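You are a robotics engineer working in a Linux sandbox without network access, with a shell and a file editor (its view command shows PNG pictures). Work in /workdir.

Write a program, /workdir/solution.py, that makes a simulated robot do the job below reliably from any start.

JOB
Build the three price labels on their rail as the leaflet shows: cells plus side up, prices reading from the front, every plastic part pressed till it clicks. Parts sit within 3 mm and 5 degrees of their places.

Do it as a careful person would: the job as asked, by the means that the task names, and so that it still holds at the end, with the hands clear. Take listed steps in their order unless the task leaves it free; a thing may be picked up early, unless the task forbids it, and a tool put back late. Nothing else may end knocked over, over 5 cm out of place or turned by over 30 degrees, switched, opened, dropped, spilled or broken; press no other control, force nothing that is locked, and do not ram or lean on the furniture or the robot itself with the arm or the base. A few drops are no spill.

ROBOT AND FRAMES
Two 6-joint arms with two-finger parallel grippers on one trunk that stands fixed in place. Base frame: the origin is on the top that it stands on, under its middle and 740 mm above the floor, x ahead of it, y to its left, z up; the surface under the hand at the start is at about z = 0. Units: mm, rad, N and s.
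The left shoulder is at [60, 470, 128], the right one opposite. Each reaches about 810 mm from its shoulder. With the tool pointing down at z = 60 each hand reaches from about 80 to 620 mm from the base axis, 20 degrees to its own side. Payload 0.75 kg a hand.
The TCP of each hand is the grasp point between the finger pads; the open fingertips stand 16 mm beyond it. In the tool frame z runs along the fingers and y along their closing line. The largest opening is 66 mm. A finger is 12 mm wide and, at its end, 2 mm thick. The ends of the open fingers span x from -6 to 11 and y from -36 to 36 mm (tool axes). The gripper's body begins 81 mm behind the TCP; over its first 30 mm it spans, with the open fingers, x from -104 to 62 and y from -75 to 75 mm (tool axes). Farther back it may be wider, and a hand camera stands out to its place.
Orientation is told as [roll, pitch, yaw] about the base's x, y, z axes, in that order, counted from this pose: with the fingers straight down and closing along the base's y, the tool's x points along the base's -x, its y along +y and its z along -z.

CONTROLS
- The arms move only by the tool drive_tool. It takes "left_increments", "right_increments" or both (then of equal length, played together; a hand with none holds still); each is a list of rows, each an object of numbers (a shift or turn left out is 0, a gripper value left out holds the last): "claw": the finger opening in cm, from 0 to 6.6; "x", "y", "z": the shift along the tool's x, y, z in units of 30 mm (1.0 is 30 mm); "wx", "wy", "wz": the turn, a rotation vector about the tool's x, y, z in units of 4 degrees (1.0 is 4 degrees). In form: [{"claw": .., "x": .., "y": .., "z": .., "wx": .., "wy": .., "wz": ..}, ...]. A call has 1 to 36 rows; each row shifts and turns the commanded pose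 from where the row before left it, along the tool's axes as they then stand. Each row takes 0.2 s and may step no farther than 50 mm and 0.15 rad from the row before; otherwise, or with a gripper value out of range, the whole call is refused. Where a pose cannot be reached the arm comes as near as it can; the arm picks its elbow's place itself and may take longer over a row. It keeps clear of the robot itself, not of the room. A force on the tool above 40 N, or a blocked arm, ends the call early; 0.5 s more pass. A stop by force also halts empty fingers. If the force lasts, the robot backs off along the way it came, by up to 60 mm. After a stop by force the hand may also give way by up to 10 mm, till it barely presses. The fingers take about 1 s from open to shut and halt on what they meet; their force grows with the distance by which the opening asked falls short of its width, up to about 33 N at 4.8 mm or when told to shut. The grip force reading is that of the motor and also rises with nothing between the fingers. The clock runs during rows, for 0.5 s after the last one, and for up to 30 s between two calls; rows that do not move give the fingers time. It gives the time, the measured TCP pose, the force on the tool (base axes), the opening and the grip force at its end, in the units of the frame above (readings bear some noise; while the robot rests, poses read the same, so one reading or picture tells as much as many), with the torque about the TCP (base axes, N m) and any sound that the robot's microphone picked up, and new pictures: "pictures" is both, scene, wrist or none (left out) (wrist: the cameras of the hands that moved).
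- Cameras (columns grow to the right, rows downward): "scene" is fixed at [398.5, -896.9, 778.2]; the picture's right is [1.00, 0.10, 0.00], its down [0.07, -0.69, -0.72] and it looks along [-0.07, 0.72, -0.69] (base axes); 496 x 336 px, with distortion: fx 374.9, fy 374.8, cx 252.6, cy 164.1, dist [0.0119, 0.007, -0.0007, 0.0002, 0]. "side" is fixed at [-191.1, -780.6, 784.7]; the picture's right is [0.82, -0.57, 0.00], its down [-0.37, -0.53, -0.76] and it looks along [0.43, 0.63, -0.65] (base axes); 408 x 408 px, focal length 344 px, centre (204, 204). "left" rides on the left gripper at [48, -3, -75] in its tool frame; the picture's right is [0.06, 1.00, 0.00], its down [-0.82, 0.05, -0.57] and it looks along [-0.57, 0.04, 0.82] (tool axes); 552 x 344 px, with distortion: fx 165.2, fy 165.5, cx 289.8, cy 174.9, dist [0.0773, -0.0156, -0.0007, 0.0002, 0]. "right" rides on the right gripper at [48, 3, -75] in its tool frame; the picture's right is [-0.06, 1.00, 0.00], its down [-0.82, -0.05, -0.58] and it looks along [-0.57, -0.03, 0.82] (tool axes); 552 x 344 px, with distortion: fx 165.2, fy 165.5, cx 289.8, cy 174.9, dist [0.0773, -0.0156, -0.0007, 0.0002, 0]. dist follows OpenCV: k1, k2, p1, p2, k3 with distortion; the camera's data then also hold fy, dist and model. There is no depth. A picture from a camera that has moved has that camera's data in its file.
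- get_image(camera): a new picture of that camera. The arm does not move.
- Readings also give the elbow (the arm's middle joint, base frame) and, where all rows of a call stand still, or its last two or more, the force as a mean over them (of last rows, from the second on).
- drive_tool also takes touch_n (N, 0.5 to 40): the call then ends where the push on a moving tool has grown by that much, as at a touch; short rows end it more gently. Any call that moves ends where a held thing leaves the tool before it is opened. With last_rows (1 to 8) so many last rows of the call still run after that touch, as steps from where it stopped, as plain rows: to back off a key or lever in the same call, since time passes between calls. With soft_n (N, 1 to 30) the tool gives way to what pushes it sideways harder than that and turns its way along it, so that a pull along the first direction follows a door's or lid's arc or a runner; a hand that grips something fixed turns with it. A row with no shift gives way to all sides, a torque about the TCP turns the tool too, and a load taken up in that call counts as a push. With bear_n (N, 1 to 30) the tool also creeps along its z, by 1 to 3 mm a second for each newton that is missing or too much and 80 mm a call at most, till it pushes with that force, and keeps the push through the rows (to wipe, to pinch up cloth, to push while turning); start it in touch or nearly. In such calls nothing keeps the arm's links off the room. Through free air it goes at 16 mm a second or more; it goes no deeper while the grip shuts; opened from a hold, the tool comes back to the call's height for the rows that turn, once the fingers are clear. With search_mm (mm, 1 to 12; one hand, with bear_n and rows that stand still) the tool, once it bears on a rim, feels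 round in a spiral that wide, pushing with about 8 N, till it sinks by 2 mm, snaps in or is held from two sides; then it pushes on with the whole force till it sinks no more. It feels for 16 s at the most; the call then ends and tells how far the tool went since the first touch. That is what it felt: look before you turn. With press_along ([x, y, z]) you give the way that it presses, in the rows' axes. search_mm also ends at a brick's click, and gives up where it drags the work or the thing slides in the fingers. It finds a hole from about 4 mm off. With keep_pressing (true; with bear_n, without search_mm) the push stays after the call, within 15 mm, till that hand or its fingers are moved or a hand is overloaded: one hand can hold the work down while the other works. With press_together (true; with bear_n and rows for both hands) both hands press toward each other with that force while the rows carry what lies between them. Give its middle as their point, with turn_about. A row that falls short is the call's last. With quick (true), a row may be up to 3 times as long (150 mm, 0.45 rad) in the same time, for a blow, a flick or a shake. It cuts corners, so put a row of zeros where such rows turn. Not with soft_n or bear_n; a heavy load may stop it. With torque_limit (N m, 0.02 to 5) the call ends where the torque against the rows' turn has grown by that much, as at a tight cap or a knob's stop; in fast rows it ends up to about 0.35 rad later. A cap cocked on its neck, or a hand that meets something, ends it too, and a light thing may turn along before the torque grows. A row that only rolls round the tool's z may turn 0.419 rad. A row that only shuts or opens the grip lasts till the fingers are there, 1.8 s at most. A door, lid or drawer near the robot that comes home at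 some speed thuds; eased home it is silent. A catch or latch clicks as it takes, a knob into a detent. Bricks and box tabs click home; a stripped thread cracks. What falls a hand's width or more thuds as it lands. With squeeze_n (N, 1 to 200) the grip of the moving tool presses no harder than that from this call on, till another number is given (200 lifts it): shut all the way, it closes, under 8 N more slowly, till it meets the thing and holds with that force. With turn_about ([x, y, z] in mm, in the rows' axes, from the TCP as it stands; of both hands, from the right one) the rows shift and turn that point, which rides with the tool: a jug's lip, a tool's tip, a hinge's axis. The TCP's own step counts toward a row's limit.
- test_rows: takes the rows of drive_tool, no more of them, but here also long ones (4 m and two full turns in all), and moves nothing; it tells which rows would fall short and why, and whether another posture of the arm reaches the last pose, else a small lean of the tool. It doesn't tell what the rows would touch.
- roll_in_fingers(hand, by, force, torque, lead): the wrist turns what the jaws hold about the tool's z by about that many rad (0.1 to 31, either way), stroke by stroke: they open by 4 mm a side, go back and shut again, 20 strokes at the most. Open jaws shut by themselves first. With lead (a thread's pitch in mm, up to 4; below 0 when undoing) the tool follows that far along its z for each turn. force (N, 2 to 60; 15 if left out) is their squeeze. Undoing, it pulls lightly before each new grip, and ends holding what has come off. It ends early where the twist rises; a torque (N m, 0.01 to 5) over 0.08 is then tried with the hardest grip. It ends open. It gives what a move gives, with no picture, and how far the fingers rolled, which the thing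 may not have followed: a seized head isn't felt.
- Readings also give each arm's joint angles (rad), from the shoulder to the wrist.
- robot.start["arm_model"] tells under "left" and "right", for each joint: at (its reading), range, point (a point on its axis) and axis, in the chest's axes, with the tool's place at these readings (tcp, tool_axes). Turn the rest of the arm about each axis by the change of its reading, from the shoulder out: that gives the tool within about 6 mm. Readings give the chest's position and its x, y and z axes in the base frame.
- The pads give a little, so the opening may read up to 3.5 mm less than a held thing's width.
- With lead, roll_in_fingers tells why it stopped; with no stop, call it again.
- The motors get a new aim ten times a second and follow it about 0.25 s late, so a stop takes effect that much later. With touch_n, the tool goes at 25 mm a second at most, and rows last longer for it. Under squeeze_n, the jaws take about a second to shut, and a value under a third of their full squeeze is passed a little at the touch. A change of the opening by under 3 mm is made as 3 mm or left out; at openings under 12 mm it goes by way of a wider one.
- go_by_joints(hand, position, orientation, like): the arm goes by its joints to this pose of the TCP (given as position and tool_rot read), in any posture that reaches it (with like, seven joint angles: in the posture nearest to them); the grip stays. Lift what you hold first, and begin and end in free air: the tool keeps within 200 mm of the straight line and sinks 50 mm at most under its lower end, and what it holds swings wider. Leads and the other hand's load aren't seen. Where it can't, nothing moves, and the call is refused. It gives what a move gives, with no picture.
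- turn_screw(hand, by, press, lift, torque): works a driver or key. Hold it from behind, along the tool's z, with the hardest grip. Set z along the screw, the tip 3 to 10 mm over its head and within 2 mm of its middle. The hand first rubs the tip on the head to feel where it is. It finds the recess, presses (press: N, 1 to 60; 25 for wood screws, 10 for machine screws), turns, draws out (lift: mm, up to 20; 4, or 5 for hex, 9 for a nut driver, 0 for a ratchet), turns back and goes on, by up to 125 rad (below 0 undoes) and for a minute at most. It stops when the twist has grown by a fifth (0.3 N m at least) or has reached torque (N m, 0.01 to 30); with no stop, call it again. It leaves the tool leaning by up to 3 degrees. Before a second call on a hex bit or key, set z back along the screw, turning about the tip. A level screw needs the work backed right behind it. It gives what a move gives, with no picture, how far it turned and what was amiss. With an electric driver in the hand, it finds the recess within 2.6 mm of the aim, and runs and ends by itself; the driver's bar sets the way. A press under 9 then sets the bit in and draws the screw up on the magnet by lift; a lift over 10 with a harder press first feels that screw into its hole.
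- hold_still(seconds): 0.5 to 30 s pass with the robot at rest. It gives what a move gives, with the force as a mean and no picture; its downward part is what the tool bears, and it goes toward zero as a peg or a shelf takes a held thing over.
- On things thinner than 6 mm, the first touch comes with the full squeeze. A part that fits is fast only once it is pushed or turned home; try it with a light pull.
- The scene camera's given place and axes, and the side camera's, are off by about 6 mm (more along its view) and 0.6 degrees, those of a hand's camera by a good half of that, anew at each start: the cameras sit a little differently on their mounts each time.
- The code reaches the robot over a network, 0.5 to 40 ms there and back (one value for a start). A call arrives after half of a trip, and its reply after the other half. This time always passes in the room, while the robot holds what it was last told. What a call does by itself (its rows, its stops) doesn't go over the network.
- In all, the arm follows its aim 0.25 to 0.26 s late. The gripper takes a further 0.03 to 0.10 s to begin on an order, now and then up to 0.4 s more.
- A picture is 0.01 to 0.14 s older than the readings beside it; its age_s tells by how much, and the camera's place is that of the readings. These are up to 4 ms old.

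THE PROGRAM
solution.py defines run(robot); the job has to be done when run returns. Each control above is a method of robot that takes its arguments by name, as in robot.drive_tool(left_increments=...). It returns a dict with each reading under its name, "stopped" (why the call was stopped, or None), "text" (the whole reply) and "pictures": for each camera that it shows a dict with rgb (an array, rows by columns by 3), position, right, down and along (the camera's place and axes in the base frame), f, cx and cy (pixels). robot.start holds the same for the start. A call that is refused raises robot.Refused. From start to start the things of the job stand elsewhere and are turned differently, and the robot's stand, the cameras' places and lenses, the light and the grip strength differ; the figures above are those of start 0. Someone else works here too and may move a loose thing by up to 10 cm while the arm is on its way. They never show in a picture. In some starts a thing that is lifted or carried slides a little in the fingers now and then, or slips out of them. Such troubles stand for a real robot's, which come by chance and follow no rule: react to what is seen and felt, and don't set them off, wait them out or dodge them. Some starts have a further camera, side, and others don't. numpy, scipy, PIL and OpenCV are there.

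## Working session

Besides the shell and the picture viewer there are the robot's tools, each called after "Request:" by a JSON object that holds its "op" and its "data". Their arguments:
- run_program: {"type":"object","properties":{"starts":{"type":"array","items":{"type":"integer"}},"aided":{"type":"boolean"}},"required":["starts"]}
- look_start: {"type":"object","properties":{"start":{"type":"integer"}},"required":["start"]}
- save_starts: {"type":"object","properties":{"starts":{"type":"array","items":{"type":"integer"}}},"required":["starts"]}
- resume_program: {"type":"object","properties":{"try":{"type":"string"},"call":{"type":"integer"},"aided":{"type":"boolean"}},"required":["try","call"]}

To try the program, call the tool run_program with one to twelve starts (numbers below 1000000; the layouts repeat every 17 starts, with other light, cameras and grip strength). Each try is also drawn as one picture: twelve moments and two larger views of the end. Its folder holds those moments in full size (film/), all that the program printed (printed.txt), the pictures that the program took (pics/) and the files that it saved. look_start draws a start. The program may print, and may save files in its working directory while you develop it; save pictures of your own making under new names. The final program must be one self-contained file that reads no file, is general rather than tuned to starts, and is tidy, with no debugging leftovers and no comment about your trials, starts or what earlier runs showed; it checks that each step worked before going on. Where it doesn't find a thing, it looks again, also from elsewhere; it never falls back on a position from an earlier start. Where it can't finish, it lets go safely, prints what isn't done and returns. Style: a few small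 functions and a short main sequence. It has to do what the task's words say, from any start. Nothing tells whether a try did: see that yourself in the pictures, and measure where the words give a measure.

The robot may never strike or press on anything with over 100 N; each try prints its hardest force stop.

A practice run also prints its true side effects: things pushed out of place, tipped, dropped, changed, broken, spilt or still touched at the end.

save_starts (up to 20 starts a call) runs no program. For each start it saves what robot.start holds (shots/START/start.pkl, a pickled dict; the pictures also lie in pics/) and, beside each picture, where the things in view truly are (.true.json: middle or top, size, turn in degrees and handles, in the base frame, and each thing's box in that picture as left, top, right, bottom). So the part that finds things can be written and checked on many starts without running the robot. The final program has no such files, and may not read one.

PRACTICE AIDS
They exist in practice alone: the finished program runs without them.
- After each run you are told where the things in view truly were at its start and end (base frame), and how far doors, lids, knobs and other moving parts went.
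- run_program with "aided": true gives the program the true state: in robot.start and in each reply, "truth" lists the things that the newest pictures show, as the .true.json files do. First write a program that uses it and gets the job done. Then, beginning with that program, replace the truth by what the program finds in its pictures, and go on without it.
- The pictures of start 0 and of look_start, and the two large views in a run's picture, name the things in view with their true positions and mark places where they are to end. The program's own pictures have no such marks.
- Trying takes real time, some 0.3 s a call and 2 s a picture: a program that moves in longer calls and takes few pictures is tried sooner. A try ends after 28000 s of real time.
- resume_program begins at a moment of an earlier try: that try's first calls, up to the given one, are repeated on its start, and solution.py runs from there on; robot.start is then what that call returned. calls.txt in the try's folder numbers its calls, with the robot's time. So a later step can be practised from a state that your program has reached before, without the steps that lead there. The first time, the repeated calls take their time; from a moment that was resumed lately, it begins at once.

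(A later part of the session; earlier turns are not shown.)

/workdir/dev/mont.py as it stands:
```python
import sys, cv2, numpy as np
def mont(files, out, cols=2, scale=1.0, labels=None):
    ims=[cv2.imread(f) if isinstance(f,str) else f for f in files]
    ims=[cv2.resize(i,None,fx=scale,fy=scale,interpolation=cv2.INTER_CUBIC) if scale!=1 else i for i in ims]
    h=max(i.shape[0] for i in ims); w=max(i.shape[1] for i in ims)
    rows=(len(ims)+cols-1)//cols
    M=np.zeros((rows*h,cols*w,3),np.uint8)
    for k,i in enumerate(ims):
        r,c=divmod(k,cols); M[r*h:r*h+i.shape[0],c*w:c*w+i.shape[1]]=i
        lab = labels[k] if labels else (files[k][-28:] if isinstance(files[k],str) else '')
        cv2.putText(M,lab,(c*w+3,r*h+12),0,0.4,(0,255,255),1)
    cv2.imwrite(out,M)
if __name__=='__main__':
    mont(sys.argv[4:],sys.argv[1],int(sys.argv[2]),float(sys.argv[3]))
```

View /workdir/v/a.png

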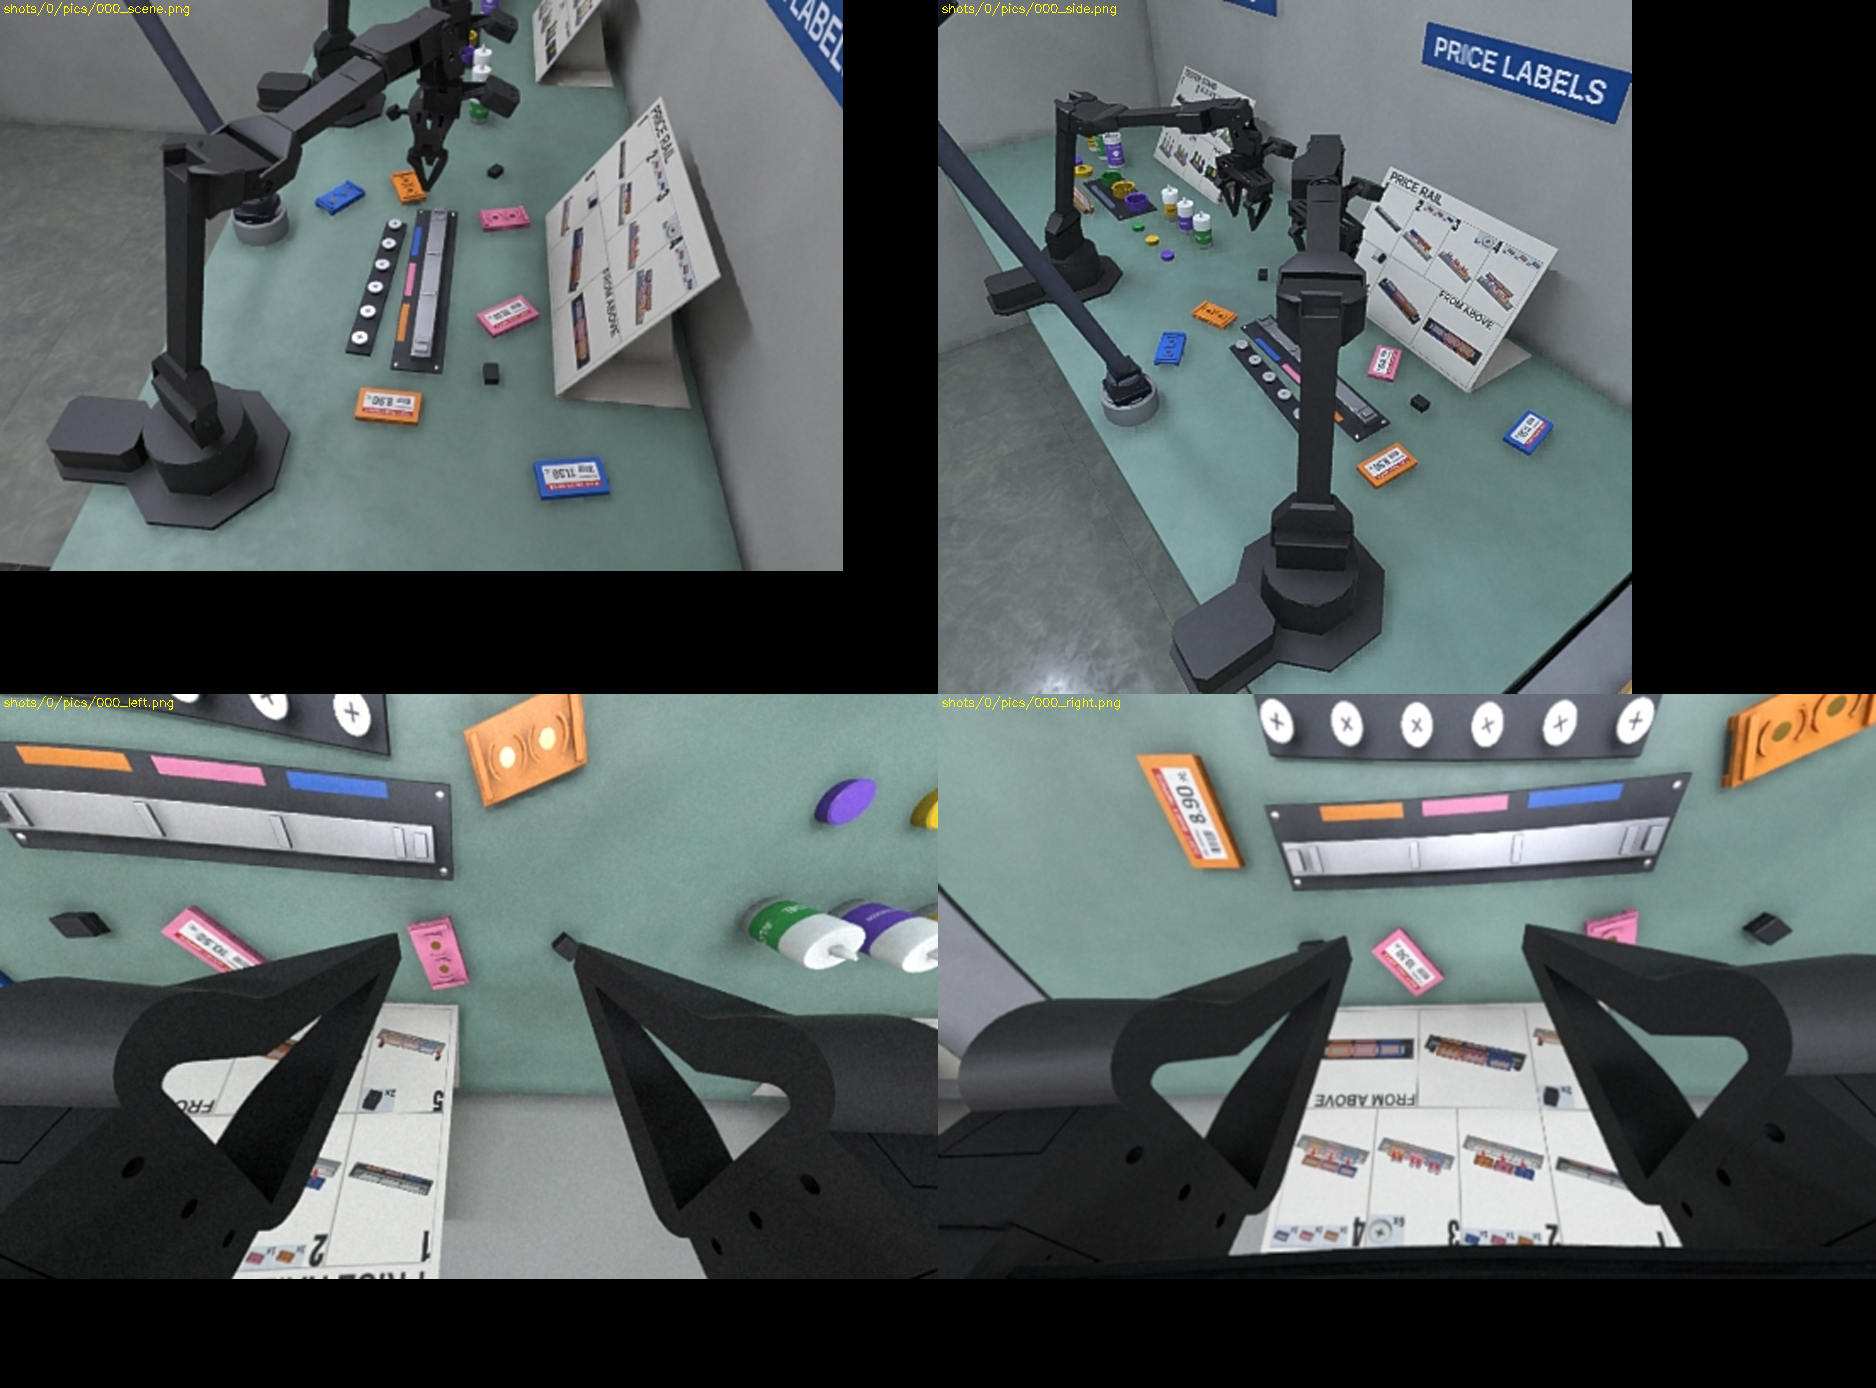

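View /workdir/v/b.png

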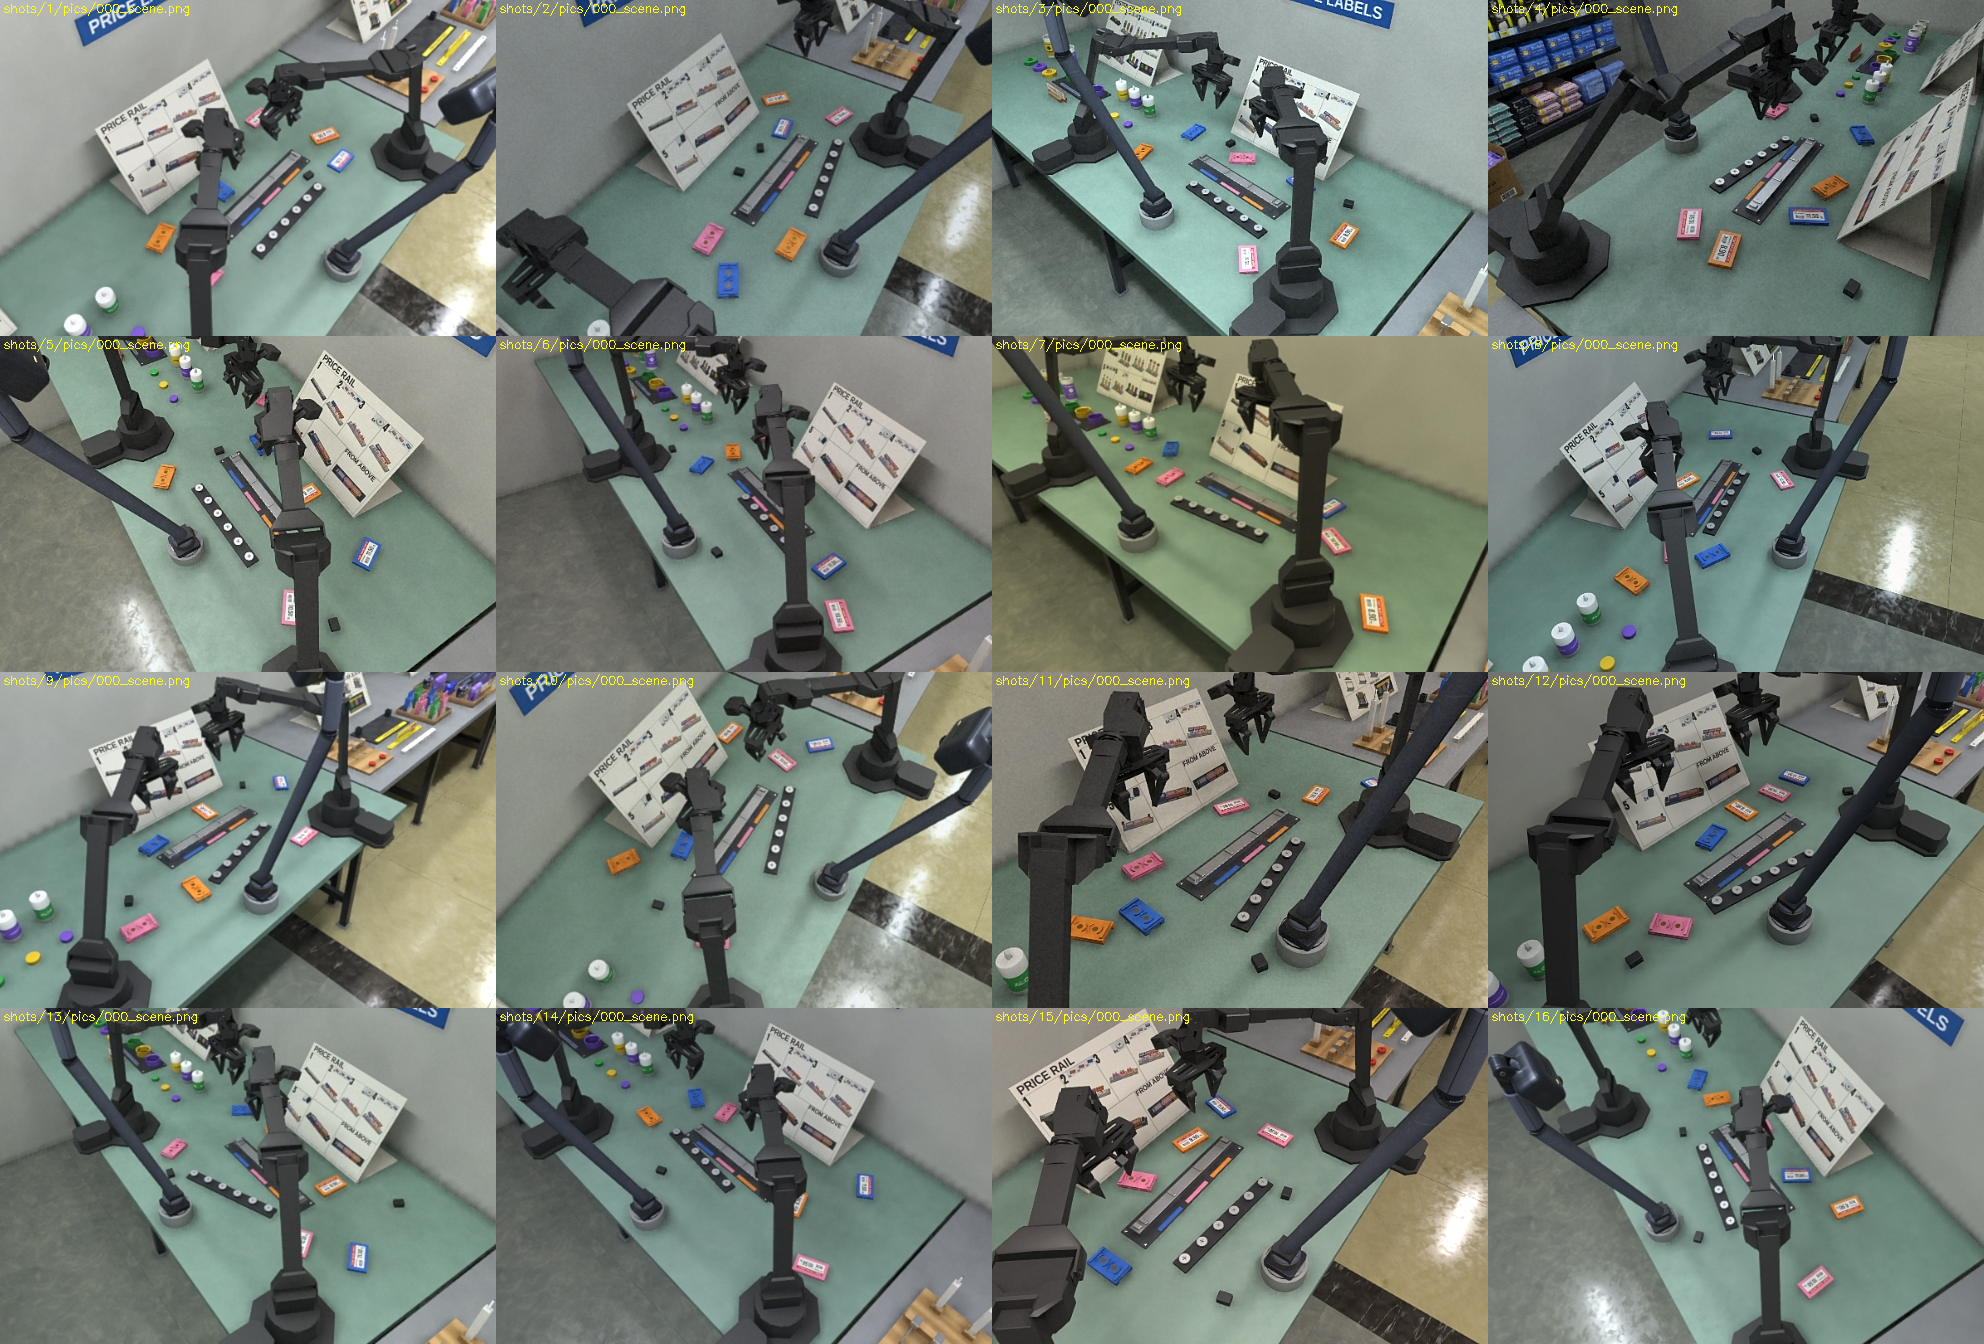

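```bash
cd /workdir; cat > dev/base.py <<'E'
import numpy as np, cv2, pickle, os, time
from scipy.spatial.transform import Rotation as Rot
R0=np.diag([-1.,1.,-1.])
def rot(rpy): return Rot.from_euler('xyz',rpy).as_matrix()@R0
def rpy(R): return Rot.from_matrix(R@R0).as_euler('xyz')
class Arm:
    def __init__(s,robot,side):
        s.robot=robot; s.side=side; s.r=robot.start
        s.p=s.pos(); s.R=s.ori()
    def pos(s): return np.array(s.r[s.side+'_position'])
    def ori(s): return rot(s.r[s.side+'_tool_rot'])
    def rows(s,p,R,step=30,astep=0.12,claw=None,still=1):
        p=np.array(p,float)
        rv=Rot.from_matrix(s.R.T@R).as_rotvec()
        n=int(max(1,np.ceil(np.linalg.norm(p-s.p)/step),np.ceil(np.linalg.norm(rv)/astep)))
        rows=[];Rc=s.R
        for i in range(n):
            d=Rc.T@(p-s.p)/n/30; w=np.degrees(rv/n)/4
            row=dict(x=d[0],y=d[1],z=d[2],wx=w[0],wy=w[1],wz=w[2])
            if claw is not None: row['claw']=claw/10
            rows.append({k:float(v) for k,v in row.items()}); Rc=Rc@Rot.from_rotvec(rv/n).as_matrix()
        return rows+[dict(x=0.)]*still
    def go(s,p,R=None,step=30,astep=0.12,claw=None,still=1,**kw):
        R=s.R if R is None else R
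        rows=s.rows(p,R,step,astep,claw,still)
        for i in range(0,len(rows),36):
            s.r=s.robot.drive_tool(**{s.side+'_increments':rows[i:i+36]},**kw)
        s.p=np.array(p,float); s.R=R
        print(s.side,'cmd',s.p.round(1),rpy(R).round(3),'got',s.pos(),s.r[s.side+'_tool_rot'],'F',s.r[s.side+'_force'],'w',s.r[s.side+'_grip_width'],s.r['stopped'])
        return s.r
E
cat > solution.py <<'E'
import sys,os
sys.path.insert(0,'/workdir/dev')
from base import *
def run(robot):
    print(os.getcwd(), list(robot.start), [m for m in dir(robot) if m[0]!='_'])
    R=Arm(robot,'right'); L=Arm(robot,'left')
    r=L.go([300,300,250],rot([0,0,0]),pictures='wrist')
    print(r['text'], list(r))
    for y in (-220,-122,-20):
        for x,z in ((520,130),(590,230)):
            R.go([x-40,y,z+20],rot([0,-0.3,0]))
            r=R.go([x,y,z],rot([0,-0.3,0]),pictures='wrist')
            R.go([x-40,y,z+20],rot([0,-0.3,0]))
    print(r.get('truth'))
E
```

```text
(no output)
```

Request:
{"op": "run_program", "data": {"starts": [0], "aided": true}}

```text
start 0: the program ran to its end; ended at 25 s after 19 calls; force stops 0; side effects: none; picture: runs/003_start0/film.png
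truly, at the start (base frame, mm): coin cell middle [250.0, 18.0, 19.0], turned -94.0 degrees; coin cell middle [247.0, -38.0, 19.0], turned -69.0 degrees; coin cell middle [243.0, -94.0, 19.0], turned -69.0 degrees; coin cell middle [240.0, -150.0, 19.0], turned -44.0 degrees; coin cell middle [236.0, -206.0, 19.0], turned -44.0 degrees; coin cell middle [233.0, -262.0, 19.0], turned -19.0 degrees; blue label back middle [129.0, 102.0, 9.0], turned -127.0 degrees; blue price display middle [547.0, -460.0, 6.0], turned -169.0 degrees; pink label back middle [452.0, 68.0, 9.0], turned 15.0 degrees; pink price display middle [462.0, -181.0, 6.0], turned -144.0 degrees; orange label back middle [259.0, 148.0, 9.0], turned 112.0 degrees; orange price display middle [293.0, -373.0, 6.0], turned 179.0 degrees; black end cap middle [433.0, 222.0, 9.0], turned 145.0 degrees; black end cap middle [438.0, -302.0, 9.0], turned -175.0 degrees; cell holder middle [241.0, -122.0, 8.0], turned -94.0 degrees; price rail leaflet middle [630.0, -122.0, 133.0], turned -90.0 degrees
truly, at the end (base frame, mm): coin cell middle [250.0, 18.0, 19.0], turned -94.0 degrees; coin cell middle [247.0, -38.0, 19.0], turned -69.0 degrees; coin cell middle [243.0, -94.0, 19.0], turned -69.0 degrees; coin cell middle [240.0, -150.0, 19.0], turned -44.0 degrees; coin cell middle [236.0, -206.0, 19.0], turned -44.0 degrees; coin cell middle [233.0, -262.0, 19.0], turned -19.0 degrees; blue label back middle [129.0, 102.0, 9.0], turned -127.0 degrees; blue price display middle [547.0, -460.0, 6.0], turned -169.0 degrees; pink label back middle [452.0, 68.0, 9.0], turned 15.0 degrees; pink price display middle [462.0, -181.0, 6.0], turned -144.0 degrees; orange label back middle [259.0, 148.0, 9.0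], turned 112.0 degrees; orange price display middle [293.0, -373.0, 6.0], turned 179.0 degrees; black end cap middle [433.0, 222.0, 9.0], turned 145.0 degrees; black end cap middle [438.0, -302.0, 9.0], turned -175.0 degrees; price rail leaflet middle [630.0, -122.0, 133.0], turned -90.0 degrees; green banded wipes roll middle [390.0, 435.0, 51.0], turned -90.0 degrees
 None
right cmd [590. -20. 230.] [ 0.  -0.3  0. ] got [447.9 -22.7 184.2] [0.011, -0.305, 0.002] F [-0.9, 0.3, 1.2] w 65.9 None
right cmd [550. -20. 250.] [ 0.  -0.3  0. ] got [411.5 -23.7 189.4] [-0.013, -0.291, 0.011] F [7.8, 11.8, 4.0] w 65.9 None
[{'name': 'coin cell', 'centre': [250.0, 18.0, 19.0], 'size': [24.0, 24.0, 5.0], 'yaw': -94.0, 'tilt': 0, 'foot_top_z': [16.0, 21.0]}, {'name': 'coin cell', 'centre': [247.0, -38.0, 19.0], 'size': [24.0, 24.0, 5.0], 'yaw': -69.0, 'tilt': 0, 'foot_top_z': [16.0, 21.0]}, {'name': 'coin cell', 'centre': [243.0, -94.0, 19.0], 'size': [24.0, 24.0, 5.0], 'yaw': -69.0, 'tilt': 0, 'foot_top_z': [16.0, 21.0]}, {'name': 'coin cell', 'centre': [240.0, -150.0, 19.0], 'size': [24.0, 24.0, 5.0], 'yaw': -44.0, 'tilt': 0, 'foot_top_z': [16.0, 21.0]}, {'name': 'coin cell', 'centre': [236.0, -206.0, 19.0], 'size': [24.0, 24.0, 5.0], 'yaw': -44.0, 'tilt': 0, 'foot_top_z': [16.0, 21.0]}, {'name': 'coin cell', 'centre': [233.0, -262.0, 19.0], 'size': [24.0, 24.0, 5.0], 'yaw': -19.0, 'tilt': 0, 'foot_top_z': [16.0, 21.0]}, {'name': 'blue label back', 'centre': [129.0, 102.0, 9.0], 'size': [90.0, 50.0, 18.0], 'yaw': -127.0, 'tilt': 0, 'foot_top_z': [0.0, 19.0]}, {'name': 'blue price display', 'centre': [547.0, -460.0, 6.0], 'size': [90.0, 50.0, 11.0], 'yaw': -169.0, 'tilt': 0, 'foot_top_z': [0.0, 11.0]}, {'name': 'pink label back', 'centre': [452.0, 68.0, 9.0], 'size': [90.0, 50.0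, 18.0], 'yaw': 15.0, 'tilt': 0, 'foot_top_z': [0.0, 19.0]}, {'name': 'pink price display', 'centre': [462.0, -181.0, 6.0], 'size': [90.0, 50.0, 11.0], 'yaw': -144.0, 'tilt': 0, 'foot_top_z': [0.0, 11.0]}, {'name': 'orange label back', 'centre': [259.0, 148.0, 9.0], 'size': [90.0, 50.0, 18.0], 'yaw': 112.0, 'tilt': 0, 'foot_top_z': [0.0, 19.0]}, {'name': 'orange price display', 'centre': [293.0, -373.0, 6.0], 'size': [90.0, 50.0, 11.0], 'yaw': 179.0, 'tilt': 0, 'foot_top_z': [0.0, 11.0]}, {'name': 'black end cap', 'centre': [433.0, 222.0, 9.0], 'size': [22.0, 30.0, 17.0], 'yaw': 145.0, 'tilt': 0, 'foot_top_z': [0.0, 17.0]}, {'name': 'black end cap', 'centre': [438.0, -302.0, 9.0], 'size': [22.0, 30.0, 17.0], 'yaw': -175.0, 'tilt': 0, 'foot_top_z': [0.0, 17.0]}, {'name': 'price rail leaflet', 'centre': [630.0, -122.0, 133.0], 'size': [420.0, 193.0, 265.0], 'yaw': -90.0, 'tilt': 0, 'foot_top_z': [0.0, 265.0]}, {'name': 'green banded wipes roll', 'centre': [390.0, 435.0, 51.0], 'size': [44.0, 44.0, 101.0], 'yaw': -90.0, 'tilt': 0, 'foot_top_z': [0.0, 101.0]}]
```

```bash
cd /workdir; ls -R runs/003_start0 | head -60; cut -c1-400 runs/003_start0/printed.txt; cut -c1-300 runs/003_start0/calls.txt
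```

```text
runs/003_start0:
calls.txt
film
film.png
pics
printed.txt
solution.py

runs/003_start0/film:
00_0s.png
01_0s.png
02_5s.png
03_5s.png
04_12s.png
05_12s.png
06_17s.png
07_17s.png
08_23s.png
09_23s.png
10_25s.png
11_25s.png

runs/003_start0/pics:
000_left.json
000_left.png
000_right.json
000_right.png
000_scene.json
000_scene.png
000_side.json
000_side.png
001_left.json
001_left.png
003_right.json
003_right.png
007_right.json
007_right.png
011_right.json
011_right.png
014_right.json
014_right.png
018_right.json
018_right.png
022_right.json
022_right.png
/workdir/runs/003_start0 ['stopped', 'text', 'time_s', 'left_position', 'left_tool_rot', 'left_force', 'left_torque', 'left_grip_width', 'left_gripper_force', 'left_joint angles', 'left_elbow', 'right_position', 'right_tool_rot', 'right_force', 'right_torque', 'right_grip_width', 'right_gripper_force', 'right_joint angles', 'right_elbow', 'chest position', 'chest axes', 'truth', 'pictures', 'arm_m
left cmd [300. 300. 250.] [0. 0. 0.] got [299.1 297.2 251.5] [-0.005, -0.002, 0.002] F [3.7, -2.7, 1.8] w 65.9 None
time_s: 1.9
left_position: [299.1, 297.2, 251.5]
left_tool_rot: [-0.005, -0.002, 0.002]
left_force: [3.7, -2.7, 1.8]
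left_torque: [0.04, 0.03, 0.05]
left_grip_width: 65.9
left_gripper_force: 0.1
left_joint angles: [0.625, -0.213, 0.0, 1.724, 0.003, 1.625, 0.627]
left_elbow: [55.9, 473.1, 434.0]
right_position: [327.3, -130.3, 251.5]
right_tool_rot: [-0.015, 0.014, 0.005]
right_force: [-0.5, -0.6, -0.1]
right_torque: [-0.06, 0.0, 0.0]
right_grip_width: 65.9
right_gripper_force: 0.1
right_joint angles: [0.902, 0.283, 0.0, 1.115, 0.002, 1.765, 0.897]
right_elbow: [147.1, -358.8, 400.1]
left joints allow a turn about the tool's z of: [3.665, -2.443]
chest position: [0.3, 0.1, 127.9]
chest axes: [[1.0, 0.0, 0.0], [0.0, 1.0, 0.0], [0.0, 0.0, 1.0]] ['stopped', 'text', 'time_s', 'left_position', 'left_tool_rot', 'left_force', 'left_torque', 'left_grip_width', 'left_gripper_force', 'left_joint angles', 'left_elbow', 'right_position', 'right_tool_rot', 'right_force', 'right_torque', 'right_grip_width', 'right_gripper_force', 'right_joint angles', 'right_elbow', "left joints allow a
right cmd [ 480. -220.  150.] [ 0.  -0.3  0. ] got [ 479.3 -216.3  155.6] [0.014, -0.3, -0.01] F [0.3, 1.0, 1.9] w 65.9 None
right cmd [ 520. -220.  130.] [ 0.  -0.3  0. ] got [ 516.9 -218.9  129.3] [0.002, -0.286, -0.003] F [-7.5, -3.7, -1.8] w 65.9 None
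right cmd [ 480. -220.  150.] [ 0.  -0.3  0. ] got [ 481.8 -220.1  142.7] [0.002, -0.284, 0.0] F [7.4, 3.7, 0.4] w 65.9 None
right cmd [ 550. -220.  250.] [ 0.  -0.3  0. ] got [ 546.7 -217.6  248.2] [0.009, -0.291, 0.0] F [-9.7, -5.1, -4.4] w 65.9 None
right cmd [ 590. -220.  230.] [ 0.  -0.3  0. ] got [ 583.2 -217.7  230. ] [0.009, -0.29, -0.002] F [-5.0, -1.5, -1.5] w 65.9 None
right cmd [ 550. -220.  250.] [ 0.  -0.3  0. ] got [ 548.3 -221.6  243. ] [0.0, -0.278, 0.002] F [10.3, 5.7, 4.7] w 65.9 None
right cmd [ 480. -122.  150.] [ 0.  -0.3  0. ] got [ 474.2 -121.2  153.3] [0.009, -0.298, 0.0] F [2.6, 2.6, 1.7] w 65.9 None
right cmd [ 520. -122.  130.] [ 0.  -0.3  0. ] got [ 510.2 -121.1  130.8] [0.004, -0.293, -0.001] F [-7.2, -5.5, -0.8] w 65.9 None
right cmd [ 480. -122.  150.] [ 0.  -0.3  0. ] got [ 474.6 -121.4  140.2] [-0.007, -0.285, 0.005] F [7.6, 6.4, 1.4] w 65.9 None
right cmd [ 550. -122.  250.] [ 0.  -0.3  0. ] got [ 520.8 -120.   221.3] [0.002, -0.29, 0.002] F [-5.1, -2.2, -1.7] w 65.9 None
right cmd [ 590. -122.  230.] [ 0.  -0.3  0. ] got [ 524.7 -121.   221.4] [0.007, -0.297, 0.0] F [-1.6, -1.4, 0.6] w 65.9 None
right cmd [ 550. -122.  250.] [ 0.  -0.3  0. ] got [ 490.2 -121.5  229.8] [-0.007, -0.282, 0.007] F [9.8, 8.8, 4.0] w 65.9 None
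right cmd [480. -20. 150.] [ 0.  -0.3  0. ] got [418.  -22.8 143. ] [0.001, -0.298, 0.004] F [-2.2, -5.4, -0.7] w 65.9 None
right cmd [520. -20. 130.] [ 0.  -0.3  0. ] got [456.3 -22.6 120.3] [0.0, -0.299, -0.002] F [-6.7, -9.5, -2.6] w 65.9 None
right cmd [480. -20. 150.] [ 0.  -0.3  0. ] got [419.9 -21.8 130. ] [-0.012, -0.288, 0.009] F [7.1, 9.9, 1.2] w 65.9 None
right cmd [550. -20. 250.] [ 0.  -0.3  0. ] got [445.9 -23.  184. ] [0.005, -0.3, 0.002] F [-2.2, -2.7, 0.5] w 65.9 None
right cmd [590. -20. 230.] [ 0.  -0.3  0. ] got [447.9 -22.7 184.2] [0.011, -0.305, 0.002] F [-0.9, 0.3, 1.2] w 65.9 None
right cmd [550. -20. 250.] [ 0.  -0.3  0. ] got [411.5 -23.7 189.4] [-0.013, -0.291, 0.011] F [7.8, 11.8, 4.0] w 65.9 None
[{'name': 'coin cell', 'centre': [250.0, 18.0, 19.0], 'size': [24.0, 24.0, 5.0], 'yaw': -94.0, 'tilt': 0, 'foot_top_z': [16.0, 21.0]}, {'name': 'coin cell', 'centre': [247.0, -38.0, 19.0], 'size': [24.0, 24.0, 5.0], 'yaw': -69.0, 'tilt': 0, 'foot_top_z': [16.0, 21.0]}, {'name': 'coin cell', 'centre': [243.0, -94.0, 19.0], 'size': [24.0, 24.0, 5.0], 'yaw': -69.0, 'tilt': 0, 'foot_top_z': [16.0, 21.
1 1.9 s drive_tool
2 4.1 s drive_tool
3 5.2 s drive_tool
4 6.3 s drive_tool
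5 8.0 s drive_tool
6 8.9 s drive_tool
7 10.1 s drive_tool
8 12.0 s drive_tool
9 13.2 s drive_tool
10 14.3 s drive_tool
11 15.6 s drive_tool
12 16.3 s drive_tool
13 17.4 s drive_tool
14 19.4 s drive_tool
15 20.5 s drive_tool
16 21.6 s drive_tool
17 22.7 s drive_tool
18 23.4 s drive_tool
19 24.6 s drive_tool
```

```bash
cd /workdir; python3 - <<'E'
import cv2,sys
sys.path.insert(0,'dev')
from mont import mont
fs=[f'runs/003_start0/pics/{n}_right.png' for n in ('003','007','011','014','018','022')]
mont([cv2.imread(f)[::-1,::-1].copy() for f in fs],'v/a.png',2,1.7,labels=fs)
E
```

```text
(no output)
```

View /workdir/v/a.png

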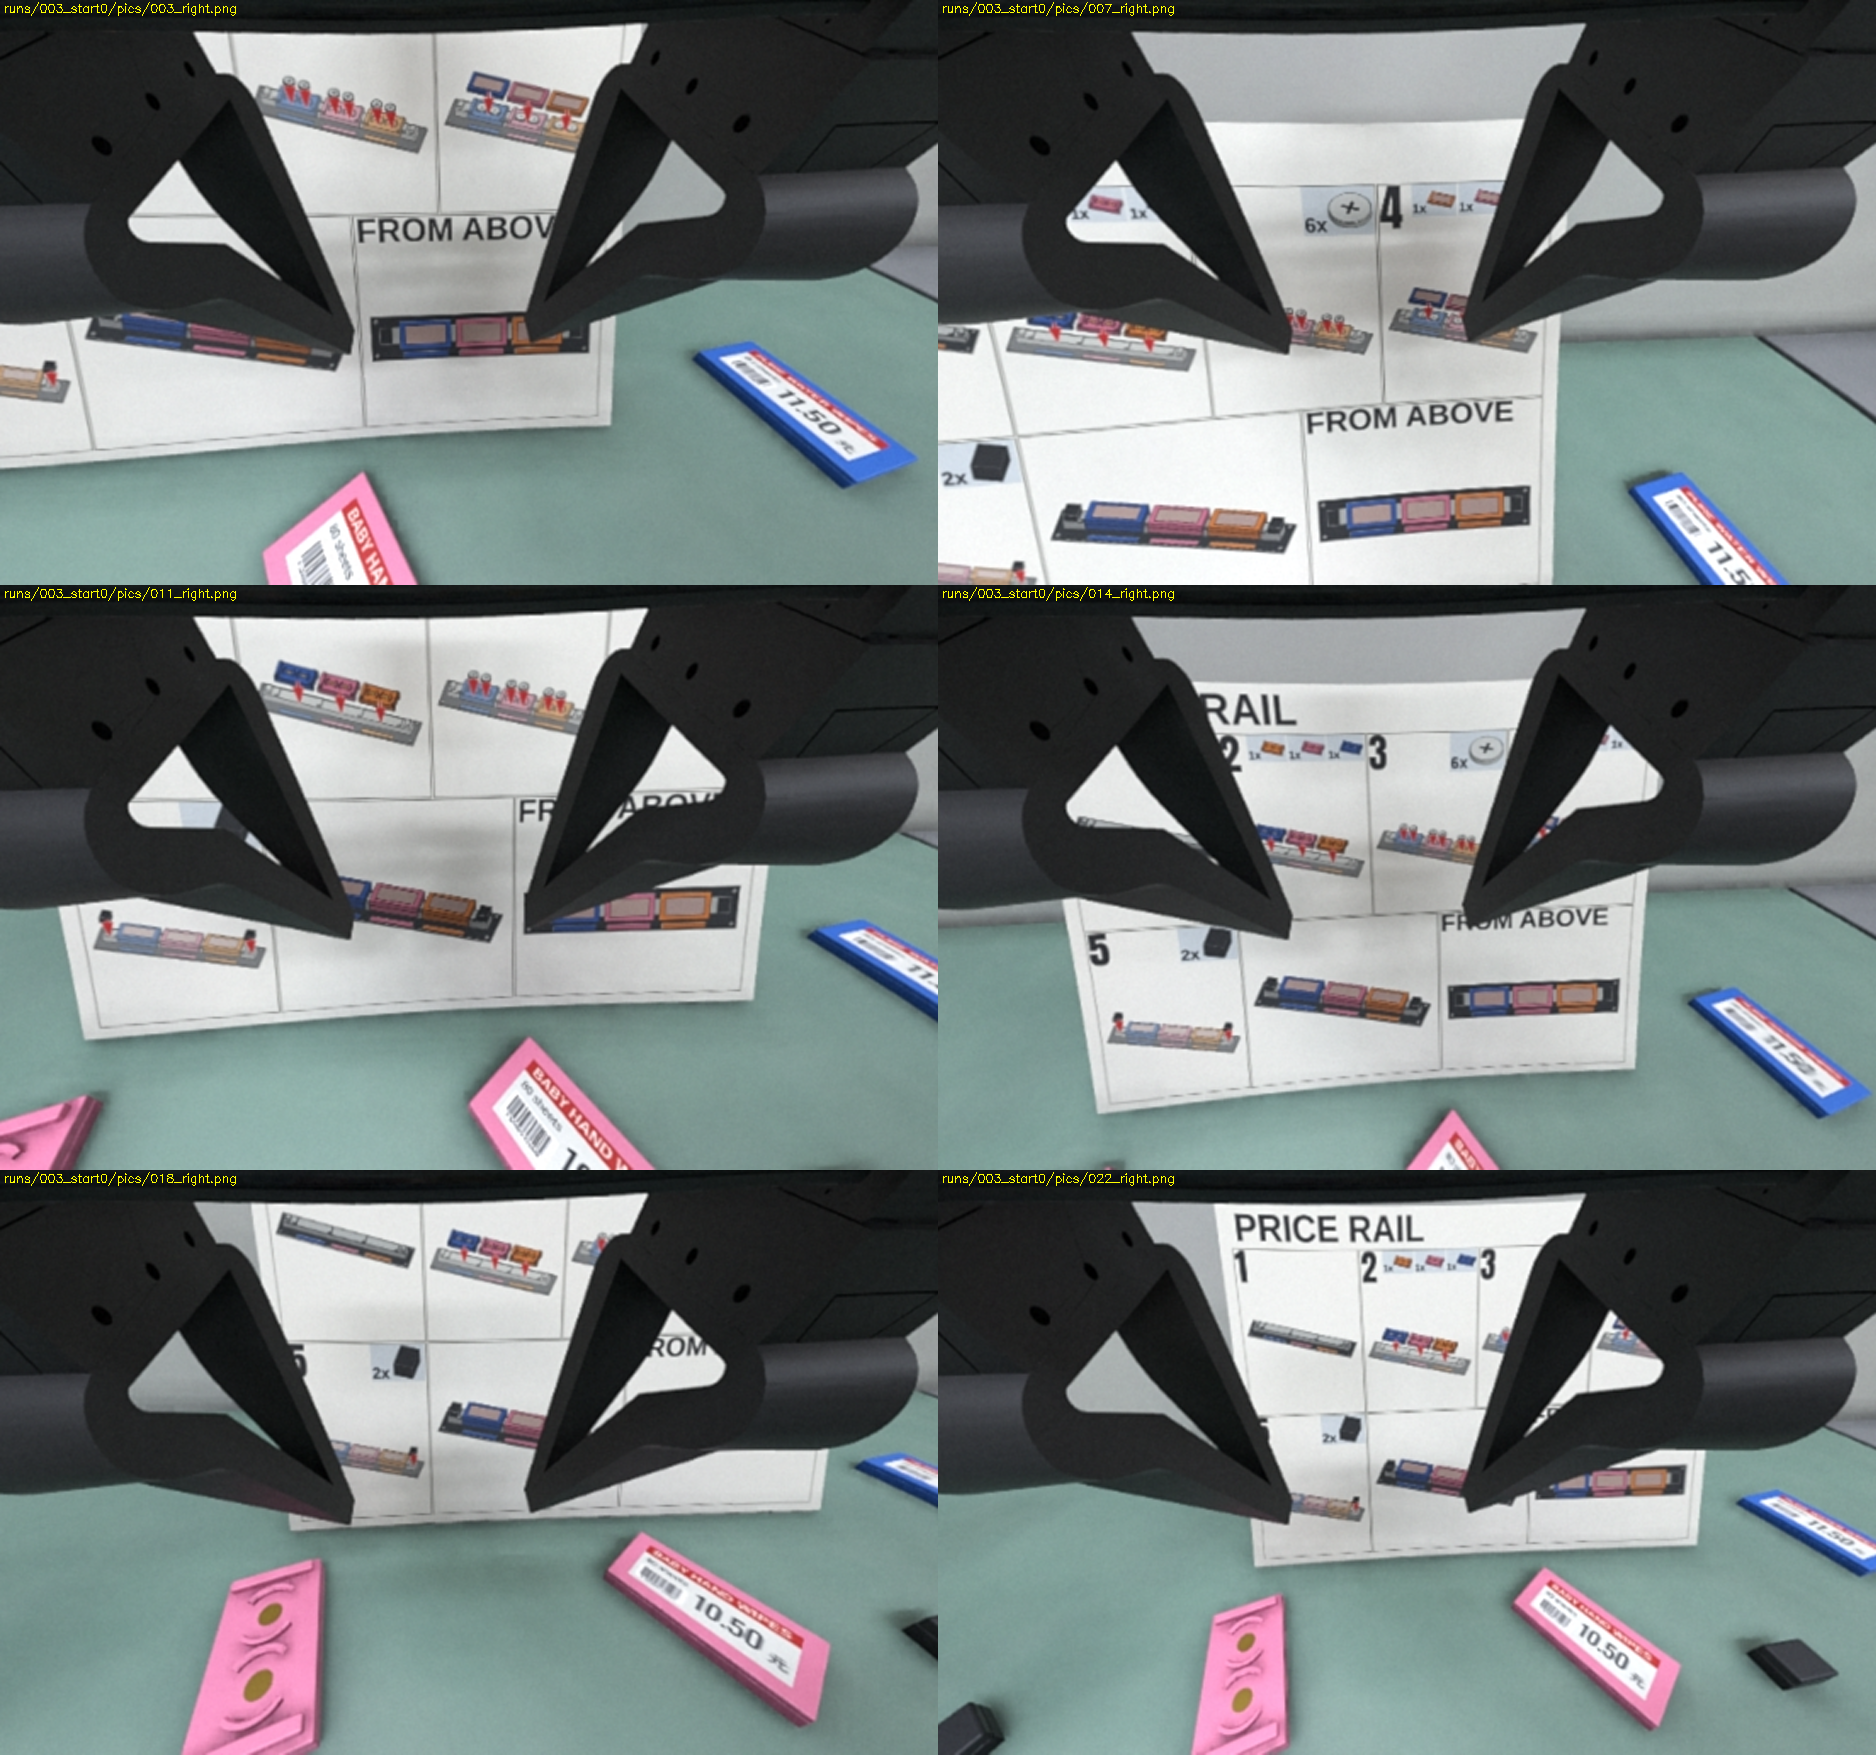

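```bash
cd /workdir; cat >> dev/base.py <<'E'

class Kin:
    def __init__(s,m):
        k=[0,1,3,4,5,6]
        s.at=np.array(m['at'])[k]; s.rng=np.array(m['range'])[k]
        s.pt=np.array(m['point'])[k]+[0,0,128]; s.ax=np.array(m['axis'])[k]; s.ax/=np.linalg.norm(s.ax,axis=1)[:,None]
        s.tcp=np.array(m['tcp'])+[0,0,128]; s.R=Rot.from_matrix(np.array(m['tool_axes']).T).as_matrix()
    def fk(s,q):
        R=np.eye(3); t=np.zeros(3); A=[];P=[]
        for i in range(6):
            A.append(R@s.ax[i]); P.append(R@s.pt[i]+t)
            Ri=cv2.Rodrigues(s.ax[i]*(q[i]-s.at[i]))[0]
            t=t+R@(s.pt[i]-Ri@s.pt[i]); R=R@Ri
        p=R@s.tcp+t; A=np.array(A);P=np.array(P)
        return p,R@s.R,np.vstack([np.cross(A,p-P).T,A.T])
    def ik(s,p,R,q):
        q=np.array(q,float)
        for i in range(60):
            pp,RR,J=s.fk(q)
            e=np.r_[p-pp,200*Rot.from_matrix(R@RR.T).as_rotvec()]; J=J.copy(); J[3:]*=200
            if np.abs(e).max()<1e-3: break
            d=np.linalg.solve(J.T@J+np.eye(6)*10,J.T@e); d*=min(1,0.3/np.abs(d).max())
            q=np.clip(q+d,s.rng[:,0],s.rng[:,1])
        return q,np.abs(e).max()
E
python3 - <<'E'
import sys; sys.path.insert(0,'dev')
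from base import *
np.set_printoptions(precision=3,suppress=True,linewidth=200)
for n in (0,1,5):
  s=pickle.load(open(f'shots/{n}/start.pkl','rb'))
  for side in ('left','right'):
    K=Kin(s['arm_model'][side])
    print(side,K.fk(K.at)[0],s[side+'_position'], s['chest position'])
    p,R,J=K.fk(np.zeros(6)); print(p,R.round(3).tolist())
    R_=np.eye(3); 
K=Kin(pickle.load(open(f'shots/0/start.pkl','rb'))['arm_model']['left'])
p,R,J=K.fk([0.625, -0.213, 1.724, 0.003, 1.625, 0.627]); print(p,rpy(R))
for side in ('left','right'):
  K=Kin(pickle.load(open(f'shots/0/start.pkl','rb'))['arm_model'][side])
  R=np.eye(3); t=np.zeros(3); q=np.zeros(6)
  for i in range(6):
    print(R@K.ax[i],R@K.pt[i]+t)
    Ri=cv2.Rodrigues(K.ax[i]*(q[i]-K.at[i]))[0]
    t=t+R@(K.pt[i]-Ri@K.pt[i]); R=R@Ri
E
cat > solution.py <<'E'
import sys,os
sys.path.insert(0,'/workdir/dev')
from base import *
LOG=[]
def run(robot):
    R=Arm(robot,'right'); L=Arm(robot,'left')
    def snap(A,p,o):
        r=A.go(p,rot(o),pictures='wrist',still=2); LOG.append((A.side,r))
    d=np.radians
    L.go([300,300,250],rot([0,0,0]))
    # rail close-ups, right arm
    for p,o in [([345,-122,150],[0,0,0]),([345,-122,60],[0,0,0]),([335,-122,45],[0,0.5,0]),([330,-200,45],[0,0.5,0]),([320,-270,45],[0,0.5,0]),([330,-270,45],[0,0,0]),([300,-270,45],[0,-0.4,0]),
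                ([320,-270,45],[0,0,0.8]),([320,-270,45],[0,0,1.57]),([320,-300,45],[-0.4,0,1.57]),([320,-170,45],[0,0,1.57]),([320,-80,45],[0,0,1.57]),([320,-122,120],[0,0,1.57]),
                ([240,-150,50],[0,0,1.57]),([240,-150,50],[0,0,0]),([220,-206,45],[0,-0.4,0]),([240,-206,50],[0,0.5,0]),
                ([293,-373,50],[0,0,0]),([293,-373,40],[0,0.5,0]),([293,-373,50],[0,0,1.57]),([293,-400,40],[0.5,0,1.57]),([270,-373,40],[0,-0.5,0]),
                ([438,-302,45],[0,0,0]),([430,-302,40],[0,-0.5,0]),([438,-302,45],[0,0,1.57]),([438,-310,40],[0.5,0,1.57])]:
        snap(R,p,o)
    R.go([300,-300,250],rot([0,0,0]))
    for p,o in [([259,148,120],[0,0,0]),([259,148,50],[0,0,d(22)]),([259,148,50],[0,0.5,d(22)]),([240,140,40],[0,-0.5,d(22)]),([259,148,50],[0,0,d(-68)]),([250,170,45],[0,-0.5,d(-68)]),([259,148,50],[0,0.5,d(-68)]),
                ([330,20,60],[0,0,-1.57]),([330,20,45],[0,0,0]),([330,20,45],[0,0.5,0])]:
        snap(L,p,o)
    pickle.dump((robot.start,LOG),open('log.pkl','wb'))
E
```

```text
left [331.1 123.2 241.6] [331.2, 123.3, 241.5] [0.3, 0.1, 127.9]
[119.322 470.008 927.793] [[1.0, 0.001, -0.001], [-0.001, 1.0, -0.0], [0.001, 0.0, 1.0]]
right [ 327.3 -130.5  251.5] [327.3, -130.3, 251.5] [0.3, 0.1, 127.9]
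[ 119.508 -469.968  927.73 ] [[1.0, -0.001, -0.001], [0.001, 1.0, 0.0], [0.001, -0.0, 1.0]]
left [343.   82.1 216. ] [343.0, 82.2, 216.0] [0.1, -0.2, 128.2]
[119.501 469.892 927.673] [[1.0, 0.001, -0.001], [-0.001, 1.0, -0.0], [0.001, 0.0, 1.0]]
right [ 325.1 -134.9  217.4] [325.3, -134.9, 217.4] [0.1, -0.2, 128.2]
[ 119.469 -470.02   927.753] [[1.0, -0.001, -0.001], [0.001, 1.0, -0.0], [0.001, 0.0, 1.0]]
left [339.5 243.5 218.1] [339.4, 243.4, 218.1] [0.0, 0.2, 128.0]
[119.346 470.039 927.83 ] [[1.0, 0.001, -0.001], [-0.001, 1.0, -0.0], [0.001, 0.0, 1.0]]
right [285.8 -22.9 239. ] [285.7, -22.7, 238.9] [0.0, 0.2, 128.0]
[ 119.489 -469.967  927.675] [[1.0, -0.001, -0.001], [0.001, 1.0, 0.0], [0.001, -0.0, 1.0]]
[299.271 296.715 252.093] [-0.006 -0.004  0.003]
[ 0.  0. -1.] [ 60. 470.  80.]
[-0.  1.  0.] [ 60. 470. 128.]
[-0.  1.  0.] [119.513 470.023 427.999]
[ 0.  0. -1.] [119.406 469.954 628.019]
[-0.  1.  0.] [119.405 470.03  728.043]
[ 0.  0. -1.] [119.371 469.981 832.869]
[0. 0. 1.] [  60. -470.   80.]
[0. 1. 0.] [  60. -470.  128.]
[ 0.  1. -0.] [ 119.609 -470.007  427.992]
[ 0. -0.  1.] [ 119.521 -469.96   627.947]
[ 0.  1. -0.] [ 119.538 -469.945  727.985]
[0. 0. 1.] [ 119.573 -469.974  832.709]
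```

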